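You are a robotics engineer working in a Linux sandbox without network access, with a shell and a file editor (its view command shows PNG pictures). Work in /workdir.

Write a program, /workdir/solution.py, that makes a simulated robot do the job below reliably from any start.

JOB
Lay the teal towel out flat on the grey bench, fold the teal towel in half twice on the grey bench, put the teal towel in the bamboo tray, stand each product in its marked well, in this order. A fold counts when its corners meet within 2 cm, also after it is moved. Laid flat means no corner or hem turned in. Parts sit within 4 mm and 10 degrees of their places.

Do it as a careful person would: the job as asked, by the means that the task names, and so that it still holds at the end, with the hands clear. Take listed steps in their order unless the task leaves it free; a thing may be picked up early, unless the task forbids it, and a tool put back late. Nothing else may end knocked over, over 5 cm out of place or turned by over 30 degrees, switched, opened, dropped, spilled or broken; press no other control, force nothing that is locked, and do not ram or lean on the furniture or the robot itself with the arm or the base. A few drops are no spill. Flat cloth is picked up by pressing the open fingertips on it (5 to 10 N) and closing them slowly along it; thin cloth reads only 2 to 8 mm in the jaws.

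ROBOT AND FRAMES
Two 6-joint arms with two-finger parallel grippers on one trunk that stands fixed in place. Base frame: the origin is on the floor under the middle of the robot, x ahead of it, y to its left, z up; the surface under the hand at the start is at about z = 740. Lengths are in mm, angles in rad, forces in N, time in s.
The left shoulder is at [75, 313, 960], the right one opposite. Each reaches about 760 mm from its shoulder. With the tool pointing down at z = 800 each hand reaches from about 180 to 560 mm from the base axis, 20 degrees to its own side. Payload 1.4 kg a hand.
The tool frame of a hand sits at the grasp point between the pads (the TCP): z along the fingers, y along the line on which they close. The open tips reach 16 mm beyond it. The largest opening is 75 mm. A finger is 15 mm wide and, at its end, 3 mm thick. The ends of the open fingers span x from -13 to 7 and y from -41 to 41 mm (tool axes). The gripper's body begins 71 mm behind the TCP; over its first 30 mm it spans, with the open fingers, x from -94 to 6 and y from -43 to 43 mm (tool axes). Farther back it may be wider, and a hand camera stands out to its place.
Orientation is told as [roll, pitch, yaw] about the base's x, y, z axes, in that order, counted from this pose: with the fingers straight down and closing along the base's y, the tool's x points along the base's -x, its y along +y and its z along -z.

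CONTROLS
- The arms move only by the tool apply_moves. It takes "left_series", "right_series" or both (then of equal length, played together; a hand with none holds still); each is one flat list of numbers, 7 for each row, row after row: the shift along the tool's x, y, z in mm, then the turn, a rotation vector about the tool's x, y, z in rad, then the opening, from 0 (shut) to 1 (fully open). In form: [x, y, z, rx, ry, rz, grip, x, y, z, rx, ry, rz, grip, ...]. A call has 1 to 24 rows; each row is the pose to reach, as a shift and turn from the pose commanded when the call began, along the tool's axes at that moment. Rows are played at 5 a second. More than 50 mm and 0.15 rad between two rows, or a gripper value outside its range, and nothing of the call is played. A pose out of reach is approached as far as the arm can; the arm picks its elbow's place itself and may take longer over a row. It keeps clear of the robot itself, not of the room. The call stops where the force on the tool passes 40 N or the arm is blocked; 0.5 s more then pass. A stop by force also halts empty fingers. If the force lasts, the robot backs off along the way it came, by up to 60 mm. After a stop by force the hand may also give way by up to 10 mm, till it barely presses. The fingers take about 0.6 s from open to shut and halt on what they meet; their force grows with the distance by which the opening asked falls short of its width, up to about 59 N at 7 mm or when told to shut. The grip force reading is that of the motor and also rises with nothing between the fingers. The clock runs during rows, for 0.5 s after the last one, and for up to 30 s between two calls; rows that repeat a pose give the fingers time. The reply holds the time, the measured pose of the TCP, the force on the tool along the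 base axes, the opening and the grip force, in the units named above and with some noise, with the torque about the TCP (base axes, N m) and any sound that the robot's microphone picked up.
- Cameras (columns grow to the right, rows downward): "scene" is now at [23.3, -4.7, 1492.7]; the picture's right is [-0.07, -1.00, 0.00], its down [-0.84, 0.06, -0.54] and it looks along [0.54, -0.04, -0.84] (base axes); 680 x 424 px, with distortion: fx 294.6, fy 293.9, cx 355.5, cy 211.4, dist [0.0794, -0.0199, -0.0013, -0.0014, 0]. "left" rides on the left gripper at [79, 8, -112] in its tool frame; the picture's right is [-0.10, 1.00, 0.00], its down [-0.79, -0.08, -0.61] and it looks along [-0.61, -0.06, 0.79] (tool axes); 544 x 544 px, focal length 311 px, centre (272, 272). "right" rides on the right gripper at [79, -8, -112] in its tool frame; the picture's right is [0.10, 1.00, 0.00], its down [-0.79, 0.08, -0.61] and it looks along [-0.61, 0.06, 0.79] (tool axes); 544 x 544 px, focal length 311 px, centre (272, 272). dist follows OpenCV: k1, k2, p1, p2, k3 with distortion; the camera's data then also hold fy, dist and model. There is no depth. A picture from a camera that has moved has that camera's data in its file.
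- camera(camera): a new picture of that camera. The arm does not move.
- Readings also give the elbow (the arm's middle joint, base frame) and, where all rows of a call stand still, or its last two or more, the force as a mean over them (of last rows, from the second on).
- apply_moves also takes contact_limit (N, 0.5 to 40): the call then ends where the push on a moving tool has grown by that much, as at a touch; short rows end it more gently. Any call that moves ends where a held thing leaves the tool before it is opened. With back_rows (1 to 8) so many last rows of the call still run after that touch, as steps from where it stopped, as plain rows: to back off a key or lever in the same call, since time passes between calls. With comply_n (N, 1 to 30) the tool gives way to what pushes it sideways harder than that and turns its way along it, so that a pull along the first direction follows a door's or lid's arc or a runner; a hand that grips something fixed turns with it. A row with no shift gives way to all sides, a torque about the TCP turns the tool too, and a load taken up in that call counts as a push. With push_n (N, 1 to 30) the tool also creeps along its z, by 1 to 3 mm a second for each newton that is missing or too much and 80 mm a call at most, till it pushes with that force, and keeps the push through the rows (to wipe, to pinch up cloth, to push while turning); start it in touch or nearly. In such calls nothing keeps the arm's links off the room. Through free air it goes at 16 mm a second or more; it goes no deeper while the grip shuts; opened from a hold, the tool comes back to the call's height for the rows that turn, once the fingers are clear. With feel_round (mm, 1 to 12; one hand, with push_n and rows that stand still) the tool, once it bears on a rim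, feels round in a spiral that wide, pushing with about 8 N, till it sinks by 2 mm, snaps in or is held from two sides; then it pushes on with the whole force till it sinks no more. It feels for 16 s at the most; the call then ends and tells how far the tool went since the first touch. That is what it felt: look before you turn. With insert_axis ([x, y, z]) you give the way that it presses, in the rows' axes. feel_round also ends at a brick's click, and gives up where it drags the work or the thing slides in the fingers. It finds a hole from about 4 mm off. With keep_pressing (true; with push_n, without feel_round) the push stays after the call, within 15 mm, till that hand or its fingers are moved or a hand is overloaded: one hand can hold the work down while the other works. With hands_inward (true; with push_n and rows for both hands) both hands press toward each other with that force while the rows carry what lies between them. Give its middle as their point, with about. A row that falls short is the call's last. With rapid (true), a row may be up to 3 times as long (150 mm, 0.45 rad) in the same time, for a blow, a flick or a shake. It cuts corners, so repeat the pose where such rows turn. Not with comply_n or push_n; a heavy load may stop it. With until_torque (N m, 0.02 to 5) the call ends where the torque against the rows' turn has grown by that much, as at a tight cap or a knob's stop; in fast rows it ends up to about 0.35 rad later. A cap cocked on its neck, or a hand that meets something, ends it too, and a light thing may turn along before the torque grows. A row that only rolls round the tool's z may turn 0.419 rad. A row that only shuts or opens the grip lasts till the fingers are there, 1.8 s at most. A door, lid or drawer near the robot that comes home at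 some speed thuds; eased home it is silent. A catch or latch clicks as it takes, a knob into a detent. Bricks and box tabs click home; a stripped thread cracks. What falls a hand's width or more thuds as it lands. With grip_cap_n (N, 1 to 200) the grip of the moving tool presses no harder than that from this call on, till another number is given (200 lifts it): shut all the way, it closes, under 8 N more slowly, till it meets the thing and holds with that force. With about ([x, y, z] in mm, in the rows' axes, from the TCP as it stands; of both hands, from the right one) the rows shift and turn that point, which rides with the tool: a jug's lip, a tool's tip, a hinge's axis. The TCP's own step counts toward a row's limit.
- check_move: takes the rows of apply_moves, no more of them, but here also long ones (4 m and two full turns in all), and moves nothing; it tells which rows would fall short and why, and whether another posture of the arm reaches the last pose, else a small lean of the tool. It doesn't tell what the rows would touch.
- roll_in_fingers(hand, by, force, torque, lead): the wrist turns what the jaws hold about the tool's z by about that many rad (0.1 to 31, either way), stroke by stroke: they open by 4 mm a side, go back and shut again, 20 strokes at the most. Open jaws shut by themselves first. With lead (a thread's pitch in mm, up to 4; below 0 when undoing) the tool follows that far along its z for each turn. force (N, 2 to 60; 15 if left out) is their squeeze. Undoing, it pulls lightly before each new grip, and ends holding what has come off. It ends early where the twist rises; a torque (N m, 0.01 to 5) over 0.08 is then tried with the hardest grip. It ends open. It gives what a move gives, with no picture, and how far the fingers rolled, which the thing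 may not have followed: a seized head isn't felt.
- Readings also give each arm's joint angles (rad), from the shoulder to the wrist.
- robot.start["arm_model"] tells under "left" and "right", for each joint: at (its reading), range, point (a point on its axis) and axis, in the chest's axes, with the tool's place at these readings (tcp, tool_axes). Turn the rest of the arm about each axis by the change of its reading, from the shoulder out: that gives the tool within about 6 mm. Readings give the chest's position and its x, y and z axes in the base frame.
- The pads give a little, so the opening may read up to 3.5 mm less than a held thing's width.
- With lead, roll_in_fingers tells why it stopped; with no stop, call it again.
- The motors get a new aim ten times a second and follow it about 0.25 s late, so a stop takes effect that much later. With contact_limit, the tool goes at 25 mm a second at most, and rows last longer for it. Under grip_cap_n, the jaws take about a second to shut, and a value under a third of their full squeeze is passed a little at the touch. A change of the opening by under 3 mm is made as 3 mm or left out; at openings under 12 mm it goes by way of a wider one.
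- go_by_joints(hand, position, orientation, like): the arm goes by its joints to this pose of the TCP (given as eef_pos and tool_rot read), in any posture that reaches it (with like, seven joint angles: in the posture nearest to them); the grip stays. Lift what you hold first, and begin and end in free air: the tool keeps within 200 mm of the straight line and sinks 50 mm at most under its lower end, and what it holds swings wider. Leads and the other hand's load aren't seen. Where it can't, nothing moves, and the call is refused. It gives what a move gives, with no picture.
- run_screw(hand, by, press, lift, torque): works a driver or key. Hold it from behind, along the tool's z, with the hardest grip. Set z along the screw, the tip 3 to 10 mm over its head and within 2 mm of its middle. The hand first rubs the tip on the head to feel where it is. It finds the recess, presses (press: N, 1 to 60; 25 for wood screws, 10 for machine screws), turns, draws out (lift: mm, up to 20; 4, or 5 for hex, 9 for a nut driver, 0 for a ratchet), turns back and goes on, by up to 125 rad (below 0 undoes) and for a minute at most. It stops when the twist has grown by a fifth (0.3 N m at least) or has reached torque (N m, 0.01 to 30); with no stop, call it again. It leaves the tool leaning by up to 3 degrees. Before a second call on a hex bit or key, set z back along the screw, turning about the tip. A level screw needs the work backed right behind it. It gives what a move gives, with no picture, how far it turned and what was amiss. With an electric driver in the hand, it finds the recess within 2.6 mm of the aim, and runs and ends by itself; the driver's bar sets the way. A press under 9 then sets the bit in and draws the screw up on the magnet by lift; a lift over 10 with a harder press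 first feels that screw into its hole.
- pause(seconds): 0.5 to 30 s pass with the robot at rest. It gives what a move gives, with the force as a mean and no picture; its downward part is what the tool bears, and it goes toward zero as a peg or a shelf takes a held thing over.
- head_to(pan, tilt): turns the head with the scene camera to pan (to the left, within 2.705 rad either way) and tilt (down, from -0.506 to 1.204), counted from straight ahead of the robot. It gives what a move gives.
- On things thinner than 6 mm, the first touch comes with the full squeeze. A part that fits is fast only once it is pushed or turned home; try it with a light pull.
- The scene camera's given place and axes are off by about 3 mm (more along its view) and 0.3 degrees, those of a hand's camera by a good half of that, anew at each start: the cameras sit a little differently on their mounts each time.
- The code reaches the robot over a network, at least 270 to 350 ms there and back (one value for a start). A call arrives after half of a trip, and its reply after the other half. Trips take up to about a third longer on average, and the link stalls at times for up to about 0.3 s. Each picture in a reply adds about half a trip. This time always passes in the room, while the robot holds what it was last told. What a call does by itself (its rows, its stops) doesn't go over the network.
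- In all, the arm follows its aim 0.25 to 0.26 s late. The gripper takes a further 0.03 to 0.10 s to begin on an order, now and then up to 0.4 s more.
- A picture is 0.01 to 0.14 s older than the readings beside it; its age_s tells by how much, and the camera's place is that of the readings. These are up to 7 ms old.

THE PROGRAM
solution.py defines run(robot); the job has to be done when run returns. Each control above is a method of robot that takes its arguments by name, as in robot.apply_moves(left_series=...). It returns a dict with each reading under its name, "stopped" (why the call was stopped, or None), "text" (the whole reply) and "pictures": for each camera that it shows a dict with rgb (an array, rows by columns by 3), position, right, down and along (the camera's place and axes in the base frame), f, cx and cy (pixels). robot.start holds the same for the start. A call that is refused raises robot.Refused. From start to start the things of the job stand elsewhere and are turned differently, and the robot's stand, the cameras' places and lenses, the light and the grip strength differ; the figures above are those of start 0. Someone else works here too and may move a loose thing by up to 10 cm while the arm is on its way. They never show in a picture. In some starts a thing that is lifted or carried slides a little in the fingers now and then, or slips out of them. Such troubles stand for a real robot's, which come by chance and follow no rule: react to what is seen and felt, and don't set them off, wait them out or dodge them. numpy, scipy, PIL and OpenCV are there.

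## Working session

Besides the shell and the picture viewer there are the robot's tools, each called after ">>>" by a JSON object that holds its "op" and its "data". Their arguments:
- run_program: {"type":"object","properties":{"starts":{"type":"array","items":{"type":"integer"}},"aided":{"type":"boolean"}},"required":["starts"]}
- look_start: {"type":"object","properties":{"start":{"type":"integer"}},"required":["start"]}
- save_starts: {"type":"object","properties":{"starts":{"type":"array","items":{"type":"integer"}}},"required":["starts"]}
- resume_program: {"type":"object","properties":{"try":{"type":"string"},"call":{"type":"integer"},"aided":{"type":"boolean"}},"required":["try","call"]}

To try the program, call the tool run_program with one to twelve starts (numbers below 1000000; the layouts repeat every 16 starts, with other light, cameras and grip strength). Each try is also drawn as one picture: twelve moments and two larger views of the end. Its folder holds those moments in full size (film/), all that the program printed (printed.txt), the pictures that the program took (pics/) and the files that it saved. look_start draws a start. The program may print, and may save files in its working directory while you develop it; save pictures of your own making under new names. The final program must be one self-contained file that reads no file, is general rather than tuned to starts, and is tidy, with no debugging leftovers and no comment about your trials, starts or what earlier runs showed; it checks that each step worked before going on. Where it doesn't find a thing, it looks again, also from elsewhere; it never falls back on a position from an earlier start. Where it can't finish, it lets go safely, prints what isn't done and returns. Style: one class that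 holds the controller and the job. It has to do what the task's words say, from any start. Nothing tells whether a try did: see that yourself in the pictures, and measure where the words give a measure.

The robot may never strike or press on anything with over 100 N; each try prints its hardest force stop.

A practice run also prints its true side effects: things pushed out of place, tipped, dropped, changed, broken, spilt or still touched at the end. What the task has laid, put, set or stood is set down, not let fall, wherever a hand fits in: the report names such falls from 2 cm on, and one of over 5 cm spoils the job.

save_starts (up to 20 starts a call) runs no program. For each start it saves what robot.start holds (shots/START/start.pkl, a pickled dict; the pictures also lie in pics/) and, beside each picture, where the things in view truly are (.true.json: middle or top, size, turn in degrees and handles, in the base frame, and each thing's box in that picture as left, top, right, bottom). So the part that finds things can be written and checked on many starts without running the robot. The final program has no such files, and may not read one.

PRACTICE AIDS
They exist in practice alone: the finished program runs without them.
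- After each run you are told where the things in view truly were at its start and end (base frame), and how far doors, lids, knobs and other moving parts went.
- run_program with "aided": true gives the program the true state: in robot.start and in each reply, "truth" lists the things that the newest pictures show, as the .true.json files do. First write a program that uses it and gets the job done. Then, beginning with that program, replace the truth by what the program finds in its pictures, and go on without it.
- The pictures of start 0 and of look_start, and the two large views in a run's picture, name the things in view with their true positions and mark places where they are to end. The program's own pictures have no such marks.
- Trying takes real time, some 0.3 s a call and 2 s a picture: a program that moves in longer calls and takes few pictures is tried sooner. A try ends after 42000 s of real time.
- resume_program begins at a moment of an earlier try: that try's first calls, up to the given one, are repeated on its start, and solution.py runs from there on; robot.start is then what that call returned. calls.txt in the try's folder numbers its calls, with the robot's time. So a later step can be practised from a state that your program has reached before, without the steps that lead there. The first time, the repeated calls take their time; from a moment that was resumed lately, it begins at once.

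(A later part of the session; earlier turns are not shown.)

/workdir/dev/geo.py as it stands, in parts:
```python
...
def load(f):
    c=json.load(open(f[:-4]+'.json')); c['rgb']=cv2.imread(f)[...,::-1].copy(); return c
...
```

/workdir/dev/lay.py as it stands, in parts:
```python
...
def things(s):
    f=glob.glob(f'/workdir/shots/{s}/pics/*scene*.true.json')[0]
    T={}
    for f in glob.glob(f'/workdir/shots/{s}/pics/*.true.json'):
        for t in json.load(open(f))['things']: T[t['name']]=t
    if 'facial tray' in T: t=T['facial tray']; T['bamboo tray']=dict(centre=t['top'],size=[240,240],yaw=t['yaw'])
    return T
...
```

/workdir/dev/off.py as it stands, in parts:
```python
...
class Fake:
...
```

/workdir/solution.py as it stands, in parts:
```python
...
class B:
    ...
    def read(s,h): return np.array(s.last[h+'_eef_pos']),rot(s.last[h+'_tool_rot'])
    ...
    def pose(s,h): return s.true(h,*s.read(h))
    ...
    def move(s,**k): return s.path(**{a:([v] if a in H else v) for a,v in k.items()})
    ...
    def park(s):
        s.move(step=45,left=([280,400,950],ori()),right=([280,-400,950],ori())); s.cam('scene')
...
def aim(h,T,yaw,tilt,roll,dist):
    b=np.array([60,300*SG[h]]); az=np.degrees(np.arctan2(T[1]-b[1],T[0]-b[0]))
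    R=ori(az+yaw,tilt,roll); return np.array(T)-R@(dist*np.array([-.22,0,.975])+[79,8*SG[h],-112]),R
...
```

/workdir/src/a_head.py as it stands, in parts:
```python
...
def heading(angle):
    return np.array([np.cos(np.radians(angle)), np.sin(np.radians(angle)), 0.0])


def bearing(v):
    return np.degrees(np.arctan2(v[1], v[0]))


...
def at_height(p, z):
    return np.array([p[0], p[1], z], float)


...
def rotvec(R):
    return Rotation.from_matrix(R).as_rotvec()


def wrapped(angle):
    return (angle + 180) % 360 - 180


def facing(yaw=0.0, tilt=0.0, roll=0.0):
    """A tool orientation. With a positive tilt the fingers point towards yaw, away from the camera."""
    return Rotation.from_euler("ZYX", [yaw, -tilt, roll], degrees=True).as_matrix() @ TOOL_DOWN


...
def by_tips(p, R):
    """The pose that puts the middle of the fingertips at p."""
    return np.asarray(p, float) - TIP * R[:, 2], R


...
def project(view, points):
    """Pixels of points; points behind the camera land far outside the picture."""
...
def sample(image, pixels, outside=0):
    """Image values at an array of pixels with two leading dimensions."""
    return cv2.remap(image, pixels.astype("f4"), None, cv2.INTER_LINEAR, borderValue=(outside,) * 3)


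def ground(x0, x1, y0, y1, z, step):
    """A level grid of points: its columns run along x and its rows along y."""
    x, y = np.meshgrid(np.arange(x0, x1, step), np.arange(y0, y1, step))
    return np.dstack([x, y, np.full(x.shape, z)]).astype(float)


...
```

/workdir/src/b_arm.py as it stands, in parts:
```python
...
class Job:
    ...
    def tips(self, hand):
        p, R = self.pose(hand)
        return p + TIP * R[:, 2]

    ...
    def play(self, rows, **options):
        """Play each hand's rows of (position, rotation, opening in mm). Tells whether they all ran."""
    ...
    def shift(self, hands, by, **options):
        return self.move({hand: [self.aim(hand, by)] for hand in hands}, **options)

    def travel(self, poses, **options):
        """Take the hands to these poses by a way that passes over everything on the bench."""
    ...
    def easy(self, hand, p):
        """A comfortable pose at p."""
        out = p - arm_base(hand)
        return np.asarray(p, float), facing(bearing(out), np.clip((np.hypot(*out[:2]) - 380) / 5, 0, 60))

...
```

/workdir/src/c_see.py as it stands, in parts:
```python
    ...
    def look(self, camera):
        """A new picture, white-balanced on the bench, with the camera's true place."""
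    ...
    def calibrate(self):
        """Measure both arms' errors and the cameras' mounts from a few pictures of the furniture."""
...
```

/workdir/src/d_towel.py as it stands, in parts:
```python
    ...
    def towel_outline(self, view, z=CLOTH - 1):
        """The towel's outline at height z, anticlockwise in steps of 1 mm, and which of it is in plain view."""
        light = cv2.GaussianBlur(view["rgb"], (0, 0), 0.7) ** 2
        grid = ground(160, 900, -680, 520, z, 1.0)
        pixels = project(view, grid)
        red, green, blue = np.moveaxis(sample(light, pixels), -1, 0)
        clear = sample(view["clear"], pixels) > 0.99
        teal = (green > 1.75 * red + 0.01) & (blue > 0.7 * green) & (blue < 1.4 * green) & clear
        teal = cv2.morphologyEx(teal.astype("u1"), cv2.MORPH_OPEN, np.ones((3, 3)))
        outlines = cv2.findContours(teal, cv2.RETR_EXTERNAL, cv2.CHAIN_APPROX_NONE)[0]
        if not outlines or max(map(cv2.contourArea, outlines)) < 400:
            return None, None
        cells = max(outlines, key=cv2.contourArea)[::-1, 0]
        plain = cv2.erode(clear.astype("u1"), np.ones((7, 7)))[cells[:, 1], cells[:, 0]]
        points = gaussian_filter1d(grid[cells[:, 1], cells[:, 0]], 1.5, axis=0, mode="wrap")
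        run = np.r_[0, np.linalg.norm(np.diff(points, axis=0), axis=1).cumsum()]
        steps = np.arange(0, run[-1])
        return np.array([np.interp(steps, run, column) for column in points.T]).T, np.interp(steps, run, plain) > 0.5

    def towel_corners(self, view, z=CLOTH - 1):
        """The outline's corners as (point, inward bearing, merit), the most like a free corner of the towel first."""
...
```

View /workdir/tmp/a.png

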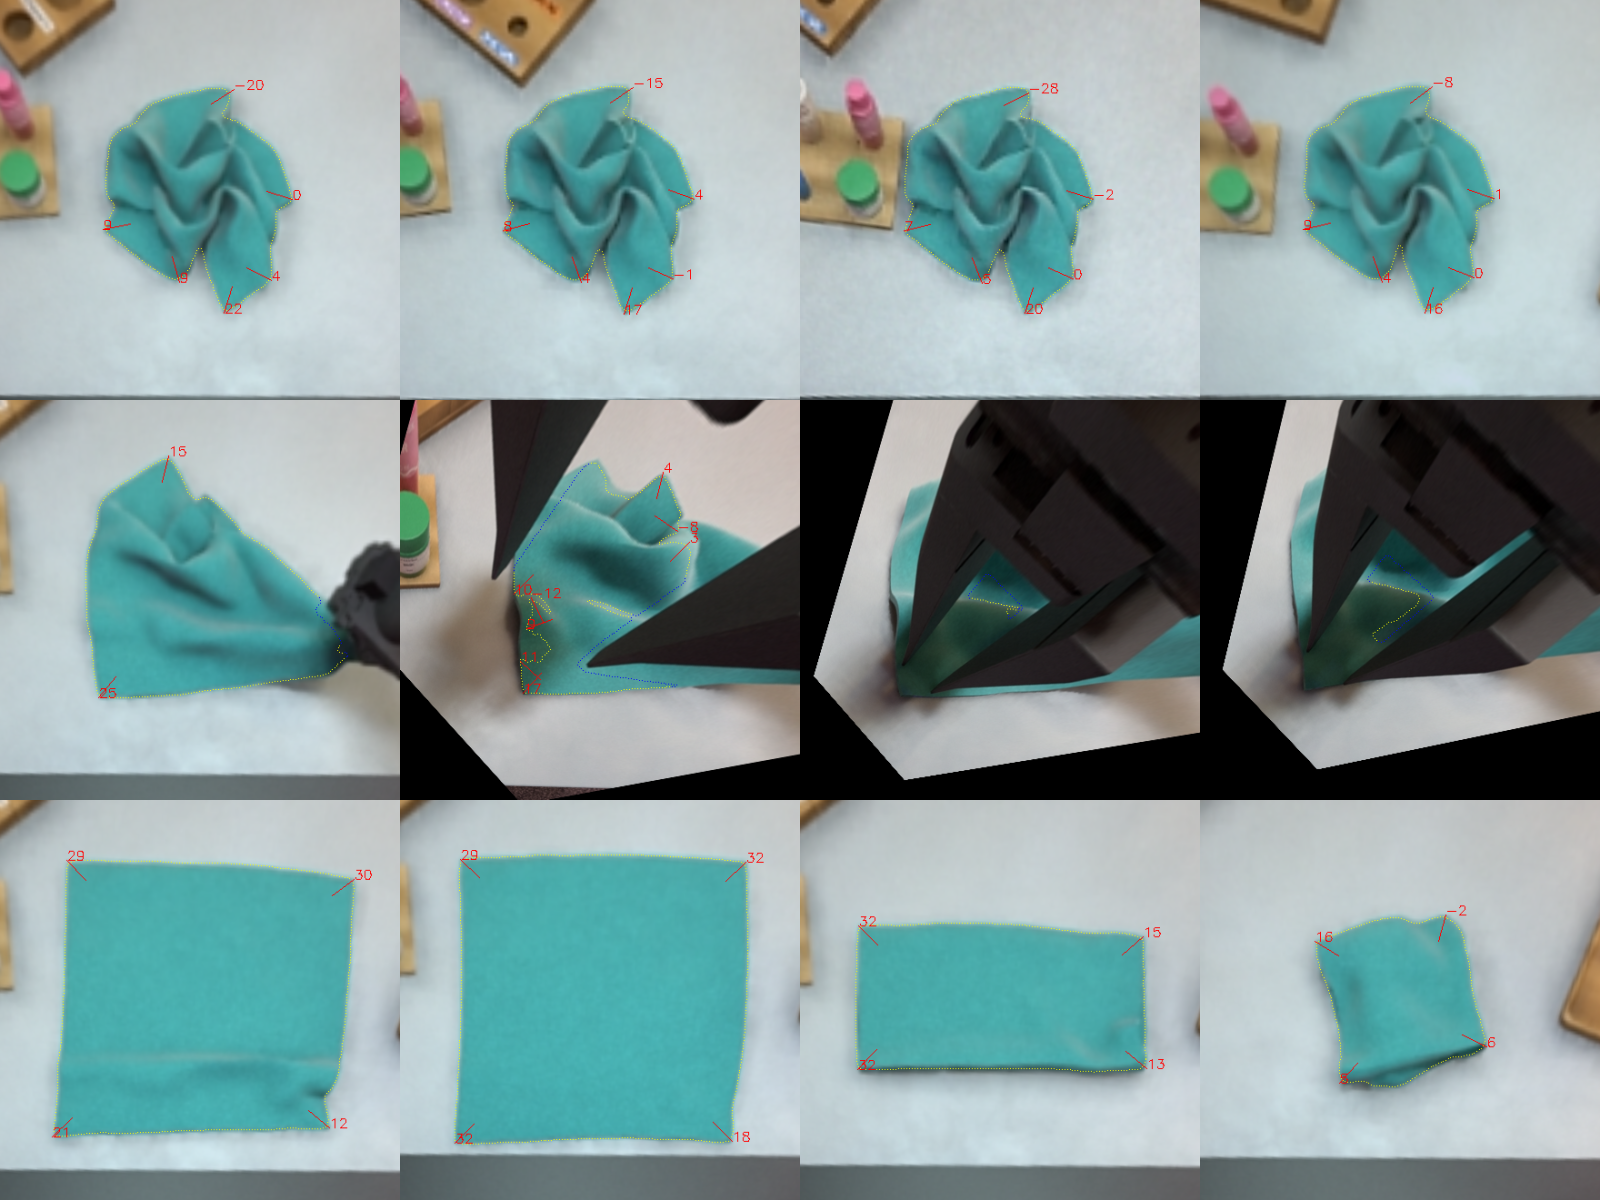

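```bash
cd /workdir; sed -i 's/(blue > 0.7 \* green)/(blue > 0.53 * green)/' src/d_towel.py
cat > src/e_cloth.py <<'E'
    # -------------------------------------------------------------- handling the towel

    def find_lane(self, view):
        """The middle of the free strip of bench between the tray and the goods."""
        grid = ground(200, 520, -500, 450, BENCH + 8, 2)
        pixels = project(view, grid)
        red, green, blue = np.moveaxis(sample(view["rgb"], pixels), -1, 0)
        taken = (red > 1.5 * blue + 0.1) & (sample(view["clear"], pixels) > 0.99)
        ys = np.r_[-500, grid[taken.sum(1) > 2, 0, 1], 450]
        widest = (np.diff(ys) * (ys[:-1] < self.things["bench"][1]) * (ys[1:] > self.things["bench"][1])).argmax()
        return np.clip(-20, ys[widest] + 185, ys[widest + 1] - 185) if np.diff(ys)[widest] > 370 \
            else ys[widest:widest + 2].mean()

    def pinch_pose(self, hand, point, yaws):
        """The tool's orientation, of these yaws, for a pinch at a point, and its merit; below zero it won't do."""
        options = [(min(self.room(hand, *by_tips(point + lift * UP, facing(yaw, tilt))) for lift in (-10, 70))
                    - 2, yaw, tilt) for yaw in yaws for tilt in (0, 10, -10, 20, -20, 30, -30, 40)]
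        room, yaw, tilt = max(options, key=lambda o: min(o[0], 8) - abs(o[2]) / 10 - 3 * yaws.index(o[1]))
        return facing(yaw, tilt), room

    def press(self, spots, opening, depth=14):
        """Set the fingertips down on the cloth, each hand at its (point, rotation), and press with some 8 N."""
        self.move({hand: [by_tips(p + 14 * UP, R)] for hand, (p, R) in spots.items()}, opening=opening)
        self.move({hand: [by_tips(p + at_height(p - self.tips(hand), -depth), R)] for hand, (p, R) in spots.items()},
                  step=8)

    def pinch(self, spots, opening, depth=14):
        """Press the open fingers on the cloth and close them slowly along it. Gives the hands that hold cloth."""
        self.press(spots, opening, depth)
        gaps = [*np.linspace(opening, 13, 10)[1:], 0, 0]
        self.play({hand: [(*self.aim(hand, (0, 0, -0.6 * (i % 2))), gap) for i, gap in enumerate(gaps)]
                   for hand in spots})
        return [hand for hand in spots if self.holds(hand)]

    def holds(self, hand):
        return self.opening[hand] == 0 and self.gap(hand) > 1.2

    def set_opening(self, hands, opening):
        self.play({hand: [(*self.aim(hand), opening)] for hand in hands})

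    def rise(self, hands, by=50):
        """Lift the hands, also where a first call ends because the fingers turn out to be empty."""
        tops = {hand: [(self.pose(hand)[0] + by * UP, self.aim(hand)[1])] for hand in hands}
        return self.move(tops, step=25, rest=0) or self.move(tops, step=25, rest=0)

    def take_corner(self, hand, corner):
        """Pinch a corner of the towel, seen as (point, inward bearing, merit), and lift it a little."""
        point, inward, _ = corner
        for attempt, (inset, opening) in enumerate(((33, 50), (40, 62), (28, 50), (48, 75))):
            R, room = self.pinch_pose(hand, point + inset * heading(inward), [inward, inward + 180])
            if room < 0:
                return False
            hover = {hand: by_tips(point + inset * heading(inward) + 75 * UP, R)}
            if attempt:
                self.move({hand: [hover[hand]]}, opening=OPEN)
            else:
                self.travel(hover, opening=OPEN)
            near = [c for c in self.towel_corners(self.look(hand))
                    if np.linalg.norm(c[0] - point) < 25 and abs(wrapped(c[1] - inward)) < 30]
            if not near:
                return False
            point, inward, _ = near[0]
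            spot = point + inset * heading(inward)
            self.pinch({hand: (spot, self.pinch_pose(hand, spot, [inward, inward + 180])[0])}, opening)
            self.rise([hand], 45)
            if self.holds(hand):
                return True
        return False

    def spread(self):
        """Take the towel by two corners, let it hang and lay it down again."""
        corners = self.towel_corners(self.look("scene"))
        if not self.take_corner("right", corners[0]):
            return False
        self.move({"right": [self.easy("right", (300, self.lane - 110, 860)),
                             (np.array([300, self.lane - 175, 810]), facing(60, 25))]}, step=30)
        corners = self.towel_corners(self.look("scene"))
        if not self.take_corner("left", min(corners, key=lambda c: c[0][0] / 10 - c[2])):
            return False

        def hem(x, z, tilt, half=126):
            return {hand: (np.array([x, self.lane + half * SIDE[hand], z]), facing(-45 * SIDE[hand], tilt))
                    for hand in HANDS}

        self.carry([hem(330, 900, 20, 120), hem(450, 1040, 35), hem(535, 1060, 40)], step=30)
        self.carry([hem(420, 900, 25), hem(300, 790, 10), hem(250, 772, 0), hem(226, 768, -10)], step=20)
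        self.shift(HANDS, (0, 0, -14))
        self.set_opening(HANDS, 45)
        self.rise(HANDS, 60)
        self.park()
        return True

    def carry(self, stations, **options):
        """Move through stations, each a pose for every hand."""
        return self.move({hand: [station[hand] for station in stations] for hand in stations[0]}, **options)

E
cat > dev/dbg.py <<'E'

import pickle, time, traceback
np.set_printoptions(suppress=True,linewidth=220,precision=1)
class Spy:
    def __init__(s,robot): s.r=robot; s.start=robot.start; s.Refused=robot.Refused; s.log=[]; s.n=0; s.truth={}; s.job=None; s.out=open('out.txt','w'); s.states={}; s.t0=time.time()
    def p(s,*a): print(*a,file=s.out,flush=True)
    def __getattr__(s,name):
        def f(**k):
            import sys
            fr=sys._getframe(1); where=[]
            while fr and len(where)<7: where.append(fr.f_code.co_name); fr=fr.f_back
            where=[w for w in where if w not in('play','move','f','run','main','<module>','<dictcomp>','<listcomp>')][:3]
            r=getattr(s.r,name)(**k); s.n+=1; j=s.job
            s.log.append((name,k,r,j and pickle.dumps((j.errors,j.mounts,j.things,j.products)),where,s.n))
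            for t in r.get('truth',[]): s.truth[t['name']]=t
            if name=='camera':
                t={t['name']:t for t in r.get('truth',[])}.get('teal towel')
                s.p(s.n,'cam',k['camera'],'/'.join(where),*([np.array(t['own_corners']).astype(int).tolist(),t['top_z'],t['lies_open']] if t and SHOW_TOWEL else []))
            if name=='apply_moves' and j:
                old=j.reading; j.reading=r
                x=[l for l in r['text'].split('\n') if l and not l.startswith(('left_','right_','clock','chest','head','left joints','right joints'))]
                for h in HANDS:
                    if h+'_series' in k:
                        p,R=j.pose(h); q,Q=j.aim(h)
                        s.p(s.n,r['clock'],'/'.join(where),h[0],'tips',j.tips(h),'err',p-q,np.degrees(rotvec(R@Q.T)),'F',r[h+'_contact_force'],'gap',r[h+'_finger_gap'])
                if x: s.p('     >>',x)
                j.reading=old
            return r
        return f
    def mark(s,tag):
        j=s.job; s.states[tag]=(s.n,pickle.dumps({k:v for k,v in j.__dict__.items() if k!='robot'})); s.p('==== MARK',tag,s.n,j.reading.get('clock'),round(time.time()-s.t0))
    def save(s):
        pickle.dump((s.start,s.log),open('log.pkl','wb')); pickle.dump(s.states,open('states.pkl','wb'))
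SHOW_TOWEL=True
def run(robot):
    spy=Spy(robot)
    if STATE:
        j=Job.__new__(Job); j.__dict__.update(pickle.loads(STATE[1])); j.robot=spy; spy.n=STATE[0]
    else: j=Job(spy)
    spy.job=j
    try: main(j,spy)
    except Exception: traceback.print_exc(); spy.p(traceback.format_exc())
    spy.save()
E
cat > dev/build.py <<'E'
"build.py EXPERIMENT [RUN MARK] -> solution.py"
import sys,glob,pickle
src=''.join(open(f).read() for f in sorted(glob.glob('/workdir/src/*.py')))
if len(sys.argv)>1:
    st=None
    if len(sys.argv)>2:
        st=pickle.load(open(f'/workdir/runs/{sys.argv[2]}/states.pkl','rb'))[sys.argv[3]]; print('resume at',st[0])
    src+=f'\nSTATE={st!r}\n'+open('/workdir/dev/dbg.py').read()+open(f'/workdir/dev/{sys.argv[1]}.py').read()
compile(src,'s','exec'); open('/workdir/solution.py','w').write(src)
E
cat > dev/x1.py <<'E'
def main(j,s):
    s.p('cal',j.calibrate().round(2).tolist(),j.things); j.park(); j.lane=j.find_lane(j.look('scene')); s.p('lane',j.lane); s.mark('cal')
    ok=j.spread(); v=j.look('scene'); s.mark('spread'); t=s.truth['teal towel']; print(ok,round(j.lane),t['own_corners'],t['lies_open'])
    if not ok: return
    rng=np.random.default_rng(int(abs(j.things['caddy'][0])*1000))
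    for k in range(8):
        c=np.array(s.truth['teal towel']['own_corners']); gap=[42,52,62,75][k%4]; depth=int(rng.choice([9,14,19])); inset=int(rng.choice([6,12,22])); f=rng.uniform(.35,.6)
        spots={}
        for h in HANDS:
            a,b=sorted(sorted(c,key=lambda q:-q[1]*SIDE[h])[:2],key=lambda q:q[0]); yaw=bearing(b-a)-90*SIDE[h]
            spots[h]=at_height(a+(b-a)*f+inset*heading(yaw),744),facing(yaw)
        if k==0: j.travel({h:by_tips(p+60*UP,R) for h,(p,R) in spots.items()})
        j.press(spots,gap,depth); F={h:j.reading[h+'_contact_force'][2] for h in HANDS}; d={h:(j.pose(h)[0]-j.aim(h)[0])[2] for h in HANDS}
        gaps=[*np.linspace(gap,13,10)[1:],0,0]
        j.play({h:[(*j.aim(h,(0,0,-.6*(i%2))),g) for i,g in enumerate(gaps)] for h in spots})
        for h in HANDS: s.p('PINCH',h,gap,depth,inset,'F',F[h],round(d[h],1),'roll',round(np.degrees(j.pose(h)[1][2,1]),1),'gap',j.gap(h))
        j.play({h:[(*j.aim(h,(0,0,-.6*(i%2))),g) for i,g in enumerate([gap/2,gap])] for h in spots})
        j.rise(HANDS,40); j.look('scene')
    j.park(); j.look('scene')
E
python3 dev/build.py x1
cat > tmp/t16.py <<'E'
exec(open('dev/off.py').read())
for s in range(16):
    st=pickle.load(open(f'shots/{s}/start.pkl','rb')); f=Fake(st); j=Job(f); f.nxt=st; v=j.look('scene')
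    j.things['bench']=np.array([600,{9:-105,12:-105,13:45}.get(s,-55),0]); print(s,j.find_lane(v),end='; ')
c=j.towel_corners(v)[0]; t=time.time(); print(c,j.pinch_pose('right',c[0]+33*heading(c[1]),[c[1],c[1]+180]),time.time()-t)
E
python3 tmp/t16.py
```

```text
0 -23.0; 1 -33.0; 2 -44.0; 3 -20.0; 4 -63.0; 5 -69.0; 6 -39.0; 7 -71.0; 8 -29.0; 9 -75.0; 10 -37.0; 11 -33.0; 12 -93.0; 13 60.0; 14 -20.0; 15 -35.0; (array([278.71, -21.25, 744.  ]), np.float64(-17.448919689101103), np.float64(19.63263251103098)) (array([[-0.95,  0.3 ,  0.  ],
       [ 0.3 ,  0.95,  0.  ],
       [ 0.  ,  0.  , -1.  ]]), np.float64(21.710522247764487)) 0.02219557762145996
```

>>> {"op": "run_program", "data": {"starts": [0,1,3,7,9,10,11,13], "aided": true}}

```text
start 0: the program ran to its end; ended at 78 s after 35 calls; force stops 0; side effects: facial teal towel is still touched; picture: runs/019_start0/film.png
truly, at the start (base frame, mm): teal towel middle [404.0, 1.0, 758.0], its own corners [[280.0, -23.0, 743.0], [403.0, -98.0, 743.0], [526.0, -28.0, 743.0], [370.0, 110.0, 743.0]], 35% lying open; grey bench top [600.0, -55.0, 740.0], turned -90.0 degrees; facial tray top [399.0, -414.0, 745.0], turned -112.0 degrees; facial caddy middle [657.0, 210.0, 750.0], turned 38.0 degrees; small cleanser bottle middle [473.0, 266.0, 792.0], turned -85.0 degrees; small toner bottle middle [478.0, 198.0, 788.0], turned -85.0 degrees; small serum bottle middle [467.0, 334.0, 781.0], turned -85.0 degrees; small mask jar middle [410.0, 193.0, 769.0], turned -85.0 degrees; small cream jar middle [399.0, 328.0, 768.0], turned -85.0 degrees; small eye gel vial middle [405.0, 261.0, 776.0], turned -85.0 degrees; goods board middle [439.0, 263.0, 744.0], turned -85.0 degrees; bamboo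 tray middle [399.0, -414.0, 751.0], turned -112.0 degrees
truly, at the end (base frame, mm): teal towel middle [384.0, -41.0, 774.0], its own corners [[300.0, -184.0, 791.0], [381.0, -143.0, 743.0], [539.0, 10.0, 743.0], [338.0, 94.0, 803.0]], 40% lying open; grey bench top [600.0, -55.0, 740.0], turned -90.0 degrees; facial caddy middle [657.0, 210.0, 750.0], turned 38.0 degrees; small toner bottle middle [478.0, 198.0, 788.0], turned -85.0 degrees; small mask jar middle [410.0, 193.0, 769.0], turned -85.0 degrees; goods board middle [439.0, 263.0, 744.0], turned -85.0 degrees; bamboo tray middle [399.0, -414.0, 751.0], turned -112.0 degrees
Traceback (most recent call last):
  File "solution.py", line 747, in run
    try: main(j,spy)
         ~~~~^^^^^^^
  File "solution.py", line 752, in main
    ok=j.spread(); v=j.look('scene'); s.mark('spread'); t=s.truth['teal towel']; print(ok,round(j.lane),t['own_corners'],t['lies_open'])
  File "solution.py", line 693, in spread
    self.carry([hem(330, 900, 20, 120), hem(450, 1040, 35), hem(535, 1060, 40)], step=30)
    ~~~~~~~~~~^^^^^^^^^^^^^^^^^^^^^^^^^^^^^^^^^^^^^^^^^^^^^^^^^^^^^^^^^^^^^^^^^^^^^^^^^^^
  File "solution.py", line 703, in carry
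    return self.move({hand: [station[hand] for station in stations] for hand in stations[0]}, **options)
           ~~~~~~~~~^^^^^^^^^^^^^^^^^^^^^^^^^^^^^^^^^^^^^^^^^^^^^^^^^^^^^^^^^^^^^^^^^^^^^^^^^^^^^^^^^^^^
  File "solution.py", line 277, in move
    return self.play({hand: [(*pose, self.opening[hand] if opening is None else opening)
           ~~~~~~~~~^^^^^^^^^^^^^^^^^^^^^^^^^^^^^^^^^^^^^^^^^^^^^^^^^^^^^^^^^^^^^^^^^^^^
  File "solution.py", line 258, in play
    numbers += np.r_[(p - origin) @ frame, rotvec(frame.T @ R), self.opening[hand] / OPEN].tolist()
                                           ~~~~~~^^^^^^^^^^^^^
  File "solution.py", line 64, in rotvec
    return Rotation.from_matrix(R).as_rotvec()
           ~~~~~~~~~~~~~~~~~~~~^^^
  File "scipy/spatial/transform/_rotation.pyx", line 1143, in scipy.spatial.transform._rotation.Rotation.from_matrix
ValueError: Non-positive determinant (left-handed or null coordinate frame) in rotation matrix 0: [[ 0. -0. -0.]
 [-0.  0.  0.]
 [-0.  0.  0.]].

start 1: the program ran to its end; ended at 0 s after 1 calls; force stops 0; side effects: none; picture: runs/019_start1/film.png
truly, at the start (base frame, mm): teal towel middle [404.0, 1.0, 758.0], its own corners [[280.0, -23.0, 743.0], [403.0, -98.0, 743.0], [526.0, -28.0, 743.0], [370.0, 110.0, 743.0]], 35% lying open; grey bench top [600.0, -55.0, 740.0], turned -90.0 degrees; facial tray top [405.0, -368.0, 745.0], turned -71.0 degrees; facial caddy middle [634.0, 233.0, 750.0], turned 106.0 degrees; small cleanser bottle middle [462.0, 247.0, 792.0], turned -90.0 degrees; small toner bottle middle [463.0, 179.0, 788.0], turned -90.0 degrees; small serum bottle middle [461.0, 315.0, 781.0], turned -90.0 degrees; small mask jar middle [395.0, 178.0, 769.0],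 turned -90.0 degrees; small cream jar middle [393.0, 314.0, 768.0], turned -90.0 degrees; small eye gel vial middle [394.0, 246.0, 776.0], turned -90.0 degrees; goods board middle [428.0, 247.0, 744.0], turned -90.0 degrees; bamboo tray middle [405.0, -368.0, 751.0], turned -71.0 degrees
truly, at the end (base frame, mm): teal towel middle [404.0, 1.0, 758.0], its own corners [[280.0, -23.0, 743.0], [403.0, -98.0, 743.0], [526.0, -28.0, 743.0], [370.0, 110.0, 743.0]], 35% lying open; grey bench top [600.0, -55.0, 740.0], turned -90.0 degrees; facial tray top [405.0, -368.0, 745.0], turned -71.0 degrees; facial caddy middle [634.0, 233.0, 750.0], turned 106.0 degrees; small cleanser bottle middle [462.0, 247.0, 792.0], turned -90.0 degrees; small toner bottle middle [463.0, 179.0, 788.0], turned -90.0 degrees; small serum bottle middle [461.0, 315.0, 781.0], turned -90.0 degrees; small mask jar middle [395.0, 178.0, 769.0], turned -90.0 degrees; small cream jar middle [393.0, 314.0, 768.0], turned -90.0 degrees; small eye gel vial middle [394.0, 246.0, 776.0], turned -90.0 degrees; goods board middle [428.0, 247.0, 744.0], turned -90.0 degrees; bamboo tray middle [405.0, -368.0, 751.0], turned -71.0 degrees
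Traceback (most recent call last):
  File "solution.py", line 747, in run
    try: main(j,spy)
         ~~~~^^^^^^^
  File "solution.py", line 751, in main
    s.p('cal',j.calibrate().round(2).tolist(),j.things); j.park(); j.lane=j.find_lane(j.look('scene')); s.p('lane',j.lane); s.mark('cal')
              ~~~~~~~~~~~^^
  File "solution.py", line 547, in calibrate
    self.park()
    ~~~~~~~~~^^
  File "solution.py", line 303, in park
    self.travel({hand: (np.array([260, 470 * SIDE[hand], 960]), facing()) for hand in hands}, step=46)
    ~~~~~~~~~~~^^^^^^^^^^^^^^^^^^^^^^^^^^^^^^^^^^^^^^^^^^^^^^^^^^^^^^^^^^^^^^^^^^^^^^^^^^^^^^^^^^^^^^^
  File "solution.py", line 294, in travel
    return self.move(paths, **options)
           ~~~~~~~~~^^^^^^^^^^^^^^^^^^
  File "solution.py", line 277, in move
    return self.play({hand: [(*pose, self.opening[hand] if opening is None else opening)
           ~~~~~~~~~^^^^^^^^^^^^^^^^^^^^^^^^^^^^^^^^^^^^^^^^^^^^^^^^^^^^^^^^^^^^^^^^^^^^
  File "solution.py", line 259, in play
    self.reading = self.robot.apply_moves(**series, **options)
                   ~~~~~~~~~~~~~~~~~~~~~~^^^^^^^^^^^^^^^^^^^^^
  File "solution.py", line 719, in f
    r=getattr(s.r,name)(**k); s.n+=1; j=s.job
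Refused: 1.0013333333333332 is not a number from 0 to 1

start 3: the program ran to its end; ended at 0 s after 1 calls; force stops 0; side effects: none; picture: runs/019_start3/film.png
truly, at the start (base frame, mm): teal towel middle [404.0, 1.0, 758.0], its own corners [[280.0, -23.0, 743.0], [403.0, -98.0, 743.0], [526.0, -28.0, 743.0], [370.0, 110.0, 743.0]], 35% lying open; grey bench top [600.0, -55.0, 740.0], turned -90.0 degrees; facial tray top [434.0, -433.0, 745.0], turned -121.0 degrees; facial caddy middle [641.0, 126.0, 750.0], turned -130.0 degrees; small cleanser bottle middle [475.0, 276.0, 792.0], turned -84.0 degrees; small toner bottle middle [482.0, 208.0, 788.0], turned -84.0 degrees; small serum bottle middle [467.0, 343.0, 781.0], turned -84.0 degrees; small mask jar middle [415.0, 201.0, 769.0], turned -84.0 degrees; small cream jar middle [399.0, 336.0, 768.0], turned -84.0 degrees; small eye gel vial middle [407.0, 268.0, 776.0], turned -84.0 degrees; goods board middle [441.0, 272.0, 744.0], turned -84.0 degrees
truly, at the end (base frame, mm): teal towel middle [404.0, 1.0, 758.0], its own corners [[280.0, -23.0, 743.0], [403.0, -98.0, 743.0], [526.0, -28.0, 743.0], [370.0, 110.0, 743.0]], 35% lying open; grey bench top [600.0, -55.0, 740.0], turned -90.0 degrees; facial tray top [434.0, -433.0, 745.0], turned -121.0 degrees; facial caddy middle [641.0, 126.0, 750.0], turned -130.0 degrees; small cleanser bottle middle [475.0, 276.0, 792.0], turned -84.0 degrees; small toner bottle middle [482.0, 208.0, 788.0], turned -84.0 degrees; small serum bottle middle [467.0, 343.0, 781.0], turned -84.0 degrees; small mask jar middle [415.0, 201.0, 769.0], turned -84.0 degrees; small cream jar middle [399.0, 336.0, 768.0], turned -84.0 degrees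; small eye gel vial middle [407.0, 268.0, 776.0], turned -84.0 degrees; goods board middle [441.0, 272.0, 744.0], turned -84.0 degrees
Traceback (most recent call last):
  File "solution.py", line 747, in run
    try: main(j,spy)
         ~~~~^^^^^^^
  File "solution.py", line 751, in main
    s.p('cal',j.calibrate().round(2).tolist(),j.things); j.park(); j.lane=j.find_lane(j.look('scene')); s.p('lane',j.lane); s.mark('cal')
              ~~~~~~~~~~~^^
  File "solution.py", line 547, in calibrate
    self.park()
    ~~~~~~~~~^^
  File "solution.py", line 303, in park
    self.travel({hand: (np.array([260, 470 * SIDE[hand], 960]), facing()) for hand in hands}, step=46)
    ~~~~~~~~~~~^^^^^^^^^^^^^^^^^^^^^^^^^^^^^^^^^^^^^^^^^^^^^^^^^^^^^^^^^^^^^^^^^^^^^^^^^^^^^^^^^^^^^^^
  File "solution.py", line 294, in travel
    return self.move(paths, **options)
           ~~~~~~~~~^^^^^^^^^^^^^^^^^^
  File "solution.py", line 277, in move
    return self.play({hand: [(*pose, self.opening[hand] if opening is None else opening)
           ~~~~~~~~~^^^^^^^^^^^^^^^^^^^^^^^^^^^^^^^^^^^^^^^^^^^^^^^^^^^^^^^^^^^^^^^^^^^^
  File "solution.py", line 259, in play
    self.reading = self.robot.apply_moves(**series, **options)
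                   ~~~~~~~~~~~~~~~~~~~~~~^^^^^^^^^^^^^^^^^^^^^
  File "solution.py", line 719, in f
    r=getattr(s.r,name)(**k); s.n+=1; j=s.job
Refused: 1.0013333333333332 is not a number from 0 to 1

start 7: the program ran to its end; ended at 46 s after 21 calls; force stops 0; side effects: facial teal towel is still touched; picture: runs/019_start7/film.png
truly, at the start (base frame, mm): teal towel middle [404.0, 1.0, 758.0], its own corners [[280.0, -23.0, 743.0], [403.0, -98.0, 743.0], [526.0, -28.0, 743.0], [370.0, 110.0, 743.0]], 35% lying open; grey bench top [600.0, -55.0, 740.0], turned -90.0 degrees; facial tray top [343.0, -437.0, 745.0], turned -107.0 degrees; facial caddy middle [676.0, 226.0, 750.0], turned -130.0 degrees; small cleanser bottle middle [477.0, 212.0, 792.0], turned -97.0 degrees; small toner bottle middle [470.0, 144.0, 788.0], turned -97.0 degrees; small serum bottle middle [494.0, 355.0, 773.0], turned -131.0 degrees; small mask jar middle [402.0, 152.0, 769.0], turned -97.0 degrees; small cream jar middle [418.0, 287.0, 768.0], turned -97.0 degrees; small eye gel vial middle [410.0, 219.0, 776.0], turned -97.0 degrees; goods board middle [444.0, 216.0, 744.0], turned -97.0 degrees
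truly, at the end (base frame, mm): teal towel middle [402.0, -1.0, 768.0], its own corners [[281.0, -8.0, 803.0], [401.0, -103.0, 743.0], [529.0, -27.0, 743.0], [370.0, 110.0, 743.0]], 34% lying open; facial caddy middle [676.0, 226.0, 750.0], turned -130.0 degrees; small cleanser bottle middle [477.0, 212.0, 792.0], turned -97.0 degrees; small toner bottle middle [470.0, 144.0, 788.0], turned -97.0 degrees; small serum bottle middle [494.0, 355.0, 773.0], turned -131.0 degrees; small mask jar middle [402.0, 152.0, 769.0], turned -97.0 degrees; small cream jar middle [418.0, 287.0, 768.0], turned -97.0 degrees; small eye gel vial middle [410.0, 219.0, 776.0], turned -97.0 degrees; goods board middle [444.0, 216.0, 744.0], turned -97.0 degrees; bamboo tray middle [343.0, -437.0, 751.0], turned -107.0 degrees
Traceback (most recent call last):
  File "solution.py", line 747, in run
    try: main(j,spy)
         ~~~~^^^^^^^
  File "solution.py", line 752, in main
    ok=j.spread(); v=j.look('scene'); s.mark('spread'); t=s.truth['teal towel']; print(ok,round(j.lane),t['own_corners'],t['lies_open'])
  File "solution.py", line 683, in spread
    self.move({"right": [self.easy("right", (300, self.lane - 110, 860)),
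    ~~~~~~~~~^^^^^^^^^^^^^^^^^^^^^^^^^^^^^^^^^^^^^^^^^^^^^^^^^^^^^^^^^^^^
  File "solution.py", line 277, in move
    return self.play({hand: [(*pose, self.opening[hand] if opening is None else opening)
           ~~~~~~~~~^^^^^^^^^^^^^^^^^^^^^^^^^^^^^^^^^^^^^^^^^^^^^^^^^^^^^^^^^^^^^^^^^^^^
  File "solution.py", line 259, in play
    self.reading = self.robot.apply_moves(**series, **options)
                   ~~~~~~~~~~~~~~~~~~~~~~^^^^^^^^^^^^^^^^^^^^^
  File "solution.py", line 719, in f
    r=getattr(s.r,name)(**k); s.n+=1; j=s.job
Refused: row 1 steps farther than a row can; nothing moved

start 9: the program ran to its end; ended at 46 s after 21 calls; force stops 0; side effects: facial teal towel is still touched; picture: runs/019_start9/film.png
truly, at the start (base frame, mm): teal towel middle [404.0, -49.0, 758.0], its own corners [[280.0, -73.0, 743.0], [403.0, -148.0, 743.0], [526.0, -78.0, 743.0], [370.0, 60.0, 743.0]], 35% lying open; grey bench top [600.0, -105.0, 740.0], turned -90.0 degrees; facial tray top [383.0, -418.0, 745.0], turned -87.0 degrees; facial caddy middle [637.0, 105.0, 750.0], turned -6.0 degrees; small cleanser bottle middle [482.0, 204.0, 792.0], turned -89.0 degrees; small toner bottle middle [483.0, 136.0, 788.0], turned -89.0 degrees; small serum bottle middle [480.0, 272.0, 781.0], turned -89.0 degrees; small mask jar middle [415.0, 135.0, 769.0], turned -89.0 degrees; small cream jar middle [412.0, 271.0, 768.0], turned -89.0 degrees; small eye gel vial middle [414.0, 203.0, 776.0], turned -89.0 degrees; bamboo tray middle [383.0, -418.0, 751.0], turned -87.0 degrees; goods board middle [448.0, 204.0, 744.0], turned -89.0 degrees
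truly, at the end (base frame, mm): teal towel middle [403.0, -51.0, 768.0], its own corners [[281.0, -65.0, 806.0], [403.0, -150.0, 743.0], [529.0, -77.0, 743.0], [370.0, 60.0, 743.0]], 34% lying open; facial caddy middle [637.0, 105.0, 750.0], turned -6.0 degrees; small cleanser bottle middle [482.0, 204.0, 792.0], turned -89.0 degrees; small toner bottle middle [483.0, 136.0, 788.0], turned -89.0 degrees; small serum bottle middle [480.0, 272.0, 781.0], turned -89.0 degrees; small mask jar middle [415.0, 135.0, 769.0], turned -89.0 degrees; small cream jar middle [412.0, 271.0, 768.0], turned -89.0 degrees; small eye gel vial middle [414.0, 203.0, 776.0], turned -89.0 degrees; goods board middle [448.0, 204.0, 744.0], turned -89.0 degrees; bamboo tray middle [383.0, -418.0, 751.0], turned -87.0 degrees
Traceback (most recent call last):
  File "solution.py", line 747, in run
    try: main(j,spy)
         ~~~~^^^^^^^
  File "solution.py", line 752, in main
    ok=j.spread(); v=j.look('scene'); s.mark('spread'); t=s.truth['teal towel']; print(ok,round(j.lane),t['own_corners'],t['lies_open'])
  File "solution.py", line 683, in spread
    self.move({"right": [self.easy("right", (300, self.lane - 110, 860)),
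    ~~~~~~~~~^^^^^^^^^^^^^^^^^^^^^^^^^^^^^^^^^^^^^^^^^^^^^^^^^^^^^^^^^^^^
  File "solution.py", line 277, in move
    return self.play({hand: [(*pose, self.opening[hand] if opening is None else opening)
           ~~~~~~~~~^^^^^^^^^^^^^^^^^^^^^^^^^^^^^^^^^^^^^^^^^^^^^^^^^^^^^^^^^^^^^^^^^^^^
  File "solution.py", line 259, in play
    self.reading = self.robot.apply_moves(**series, **options)
                   ~~~~~~~~~~~~~~~~~~~~~~^^^^^^^^^^^^^^^^^^^^^
  File "solution.py", line 719, in f
    r=getattr(s.r,name)(**k); s.n+=1; j=s.job
Refused: row 1 steps farther than a row can; nothing moved

start 10: the program ran to its end; ended at 45 s after 21 calls; force stops 0; side effects: facial teal towel is still touched; picture: runs/019_start10/film.png
truly, at the start (base frame, mm): teal towel middle [404.0, 1.0, 758.0], its own corners [[280.0, -23.0, 743.0], [403.0, -98.0, 743.0], [526.0, -28.0, 743.0], [370.0, 110.0, 743.0]], 35% lying open; grey bench top [600.0, -55.0, 740.0], turned -90.0 degrees; facial tray top [419.0, -454.0, 745.0], turned -70.0 degrees; facial caddy middle [663.0, 120.0, 750.0], turned -77.0 degrees; small cleanser bottle middle [473.0, 244.0, 792.0], turned -85.0 degrees; small toner bottle middle [478.0, 176.0, 788.0], turned -85.0 degrees; small serum bottle middle [452.0, 385.0, 752.0], turned -176.0 degrees; small mask jar middle [411.0, 170.0, 769.0], turned -85.0 degrees; small cream jar middle [399.0, 306.0, 768.0], turned -85.0 degrees; small eye gel vial middle [405.0, 238.0, 776.0], turned -85.0 degrees; goods board middle [439.0, 241.0, 744.0], turned -85.0 degrees; bamboo tray middle [419.0, -454.0, 751.0], turned -70.0 degrees
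truly, at the end (base frame, mm): teal towel middle [403.0, 0.0, 766.0], its own corners [[275.0, -19.0, 796.0], [406.0, -101.0, 743.0], [527.0, -28.0, 743.0], [370.0, 110.0, 743.0]], 34% lying open; facial caddy middle [663.0, 120.0, 750.0], turned -77.0 degrees; small cleanser bottle middle [473.0, 244.0, 792.0], turned -85.0 degrees; small toner bottle middle [478.0, 176.0, 788.0], turned -85.0 degrees; small serum bottle middle [452.0, 385.0, 752.0], turned -176.0 degrees; small mask jar middle [411.0, 170.0, 769.0], turned -85.0 degrees; small cream jar middle [399.0, 306.0, 768.0], turned -85.0 degrees; small eye gel vial middle [405.0, 238.0, 776.0], turned -85.0 degrees; goods board middle [439.0, 241.0, 744.0], turned -85.0 degrees; bamboo tray middle [419.0, -454.0, 751.0], turned -70.0 degrees
Traceback (most recent call last):
  File "solution.py", line 747, in run
    try: main(j,spy)
         ~~~~^^^^^^^
  File "solution.py", line 752, in main
    ok=j.spread(); v=j.look('scene'); s.mark('spread'); t=s.truth['teal towel']; print(ok,round(j.lane),t['own_corners'],t['lies_open'])
  File "solution.py", line 683, in spread
    self.move({"right": [self.easy("right", (300, self.lane - 110, 860)),
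    ~~~~~~~~~^^^^^^^^^^^^^^^^^^^^^^^^^^^^^^^^^^^^^^^^^^^^^^^^^^^^^^^^^^^^
  File "solution.py", line 277, in move
    return self.play({hand: [(*pose, self.opening[hand] if opening is None else opening)
           ~~~~~~~~~^^^^^^^^^^^^^^^^^^^^^^^^^^^^^^^^^^^^^^^^^^^^^^^^^^^^^^^^^^^^^^^^^^^^
  File "solution.py", line 259, in play
    self.reading = self.robot.apply_moves(**series, **options)
                   ~~~~~~~~~~~~~~~~~~~~~~^^^^^^^^^^^^^^^^^^^^^
  File "solution.py", line 719, in f
    r=getattr(s.r,name)(**k); s.n+=1; j=s.job
Refused: 28477.447603854092 is not a number from -1500 to 1500

start 11: the program ran to its end; ended at 195 s after 94 calls; force stops 0; side effects: facial teal towel is still touched; picture: runs/019_start11/film.png
truly, at the start (base frame, mm): teal towel middle [404.0, 1.0, 758.0], its own corners [[280.0, -23.0, 743.0], [403.0, -98.0, 743.0], [526.0, -28.0, 743.0], [370.0, 110.0, 743.0]], 35% lying open; grey bench top [600.0, -55.0, 740.0], turned -90.0 degrees; facial tray top [324.0, -349.0, 745.0], turned -85.0 degrees; facial caddy middle [637.0, 149.0, 750.0], turned 8.0 degrees; small cleanser bottle middle [469.0, 241.0, 792.0], turned -84.0 degrees; small toner bottle middle [476.0, 174.0, 788.0], turned -84.0 degrees; small serum bottle middle [453.0, 383.0, 752.0], turned -172.0 degrees; small mask jar middle [408.0, 167.0, 769.0], turned -84.0 degrees; small cream jar middle [394.0, 302.0, 768.0], turned -84.0 degrees; small eye gel vial middle [401.0, 234.0, 776.0], turned -84.0 degrees; bamboo tray middle [324.0, -349.0, 751.0], turned -85.0 degrees; goods board middle [435.0, 238.0, 744.0], turned -84.0 degrees
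truly, at the end (base frame, mm): teal towel middle [361.0, -108.0, 751.0], its own corners [[170.0, -99.0, 750.0], [362.0, -222.0, 743.0], [537.0, -7.0, 743.0], [292.0, -90.0, 744.0]], 52% lying open; facial tray top [324.0, -349.0, 745.0], turned -85.0 degrees; facial caddy middle [637.0, 149.0, 750.0], turned 8.0 degrees; small cleanser bottle middle [469.0, 241.0, 792.0], turned -84.0 degrees; small toner bottle middle [476.0, 174.0, 788.0], turned -84.0 degrees; small serum bottle middle [453.0, 383.0, 752.0], turned -172.0 degrees; small cream jar middle [394.0, 302.0, 768.0], turned -84.0 degrees; small eye gel vial middle [401.0, 234.0, 776.0], turned -84.0 degrees; bamboo tray middle [324.0, -349.0, 751.0], turned -85.0 degrees; goods board middle [435.0, 238.0, 744.0], turned -84.0 degrees
True -35 [[207.0, -175.0, 750.0], [349.0, -220.0, 743.0], [533.0, 25.0, 743.0], [290.0, -73.0, 744.0]] 0.5

start 13: the program ran to its end; ended at 66 s after 28 calls; force stops 0; side effects: facial teal towel is still touched; picture: runs/019_start13/film.png
truly, at the start (base frame, mm): teal towel middle [404.0, 101.0, 758.0], its own corners [[280.0, 77.0, 743.0], [403.0, 2.0, 743.0], [526.0, 72.0, 743.0], [370.0, 210.0, 743.0]], 35% lying open; grey bench top [600.0, 45.0, 740.0], turned -90.0 degrees; facial tray top [360.0, -261.0, 745.0], turned -110.0 degrees; facial caddy middle [668.0, 263.0, 750.0], turned 71.0 degrees; small cleanser bottle middle [466.0, 339.0, 792.0], turned -94.0 degrees; small toner bottle middle [461.0, 271.0, 788.0], turned -94.0 degrees; small serum bottle middle [471.0, 407.0, 781.0], turned -94.0 degrees; small mask jar middle [393.0, 276.0, 769.0], turned -94.0 degrees; small cream jar middle [373.0, 459.0, 764.0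], turned 179.0 degrees; small eye gel vial middle [398.0, 344.0, 776.0], turned -94.0 degrees; bamboo tray middle [360.0, -261.0, 751.0], turned -110.0 degrees; goods board middle [432.0, 341.0, 744.0], turned -94.0 degrees
truly, at the end (base frame, mm): teal towel middle [368.0, 11.0, 768.0], its own corners [[275.0, -142.0, 789.0], [374.0, -85.0, 743.0], [533.0, 101.0, 743.0], [261.0, 130.0, 759.0]], 47% lying open; grey bench top [600.0, 45.0, 740.0], turned -90.0 degrees; facial caddy middle [668.0, 263.0, 750.0], turned 71.0 degrees; small mask jar middle [393.0, 276.0, 769.0], turned -94.0 degrees; small eye gel vial middle [398.0, 344.0, 776.0], turned -94.0 degrees; bamboo tray middle [360.0, -261.0, 751.0], turned -110.0 degrees; goods board middle [432.0, 341.0, 744.0], turned -94.0 degrees
Traceback (most recent call last):
  File "solution.py", line 747, in run
    try: main(j,spy)
         ~~~~^^^^^^^
  File "solution.py", line 752, in main
    ok=j.spread(); v=j.look('scene'); s.mark('spread'); t=s.truth['teal towel']; print(ok,round(j.lane),t['own_corners'],t['lies_open'])
  File "solution.py", line 693, in spread
    self.carry([hem(330, 900, 20, 120), hem(450, 1040, 35), hem(535, 1060, 40)], step=30)
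    ~~~~~~~~~~^^^^^^^^^^^^^^^^^^^^^^^^^^^^^^^^^^^^^^^^^^^^^^^^^^^^^^^^^^^^^^^^^^^^^^^^^^^
  File "solution.py", line 703, in carry
    return self.move({hand: [station[hand] for station in stations] for hand in stations[0]}, **options)
           ~~~~~~~~~^^^^^^^^^^^^^^^^^^^^^^^^^^^^^^^^^^^^^^^^^^^^^^^^^^^^^^^^^^^^^^^^^^^^^^^^^^^^^^^^^^^^
  File "solution.py", line 277, in move
    return self.play({hand: [(*pose, self.opening[hand] if opening is None else opening)
           ~~~~~~~~~^^^^^^^^^^^^^^^^^^^^^^^^^^^^^^^^^^^^^^^^^^^^^^^^^^^^^^^^^^^^^^^^^^^^
  File "solution.py", line 258, in play
    numbers += np.r_[(p - origin) @ frame, rotvec(frame.T @ R), self.opening[hand] / OPEN].tolist()
                                           ~~~~~~^^^^^^^^^^^^^
  File "solution.py", line 64, in rotvec
    return Rotation.from_matrix(R).as_rotvec()
           ~~~~~~~~~~~~~~~~~~~~^^^
  File "scipy/spatial/transform/_rotation.pyx", line 1143, in scipy.spatial.transform._rotation.Rotation.from_matrix
ValueError: Non-positive determinant (left-handed or null coordinate frame) in rotation matrix 0: [[ 635.5  167.6 -110.4]
 [ 223.   392.9  -50. ]
 [-112.7  -40.8   20. ]].
```

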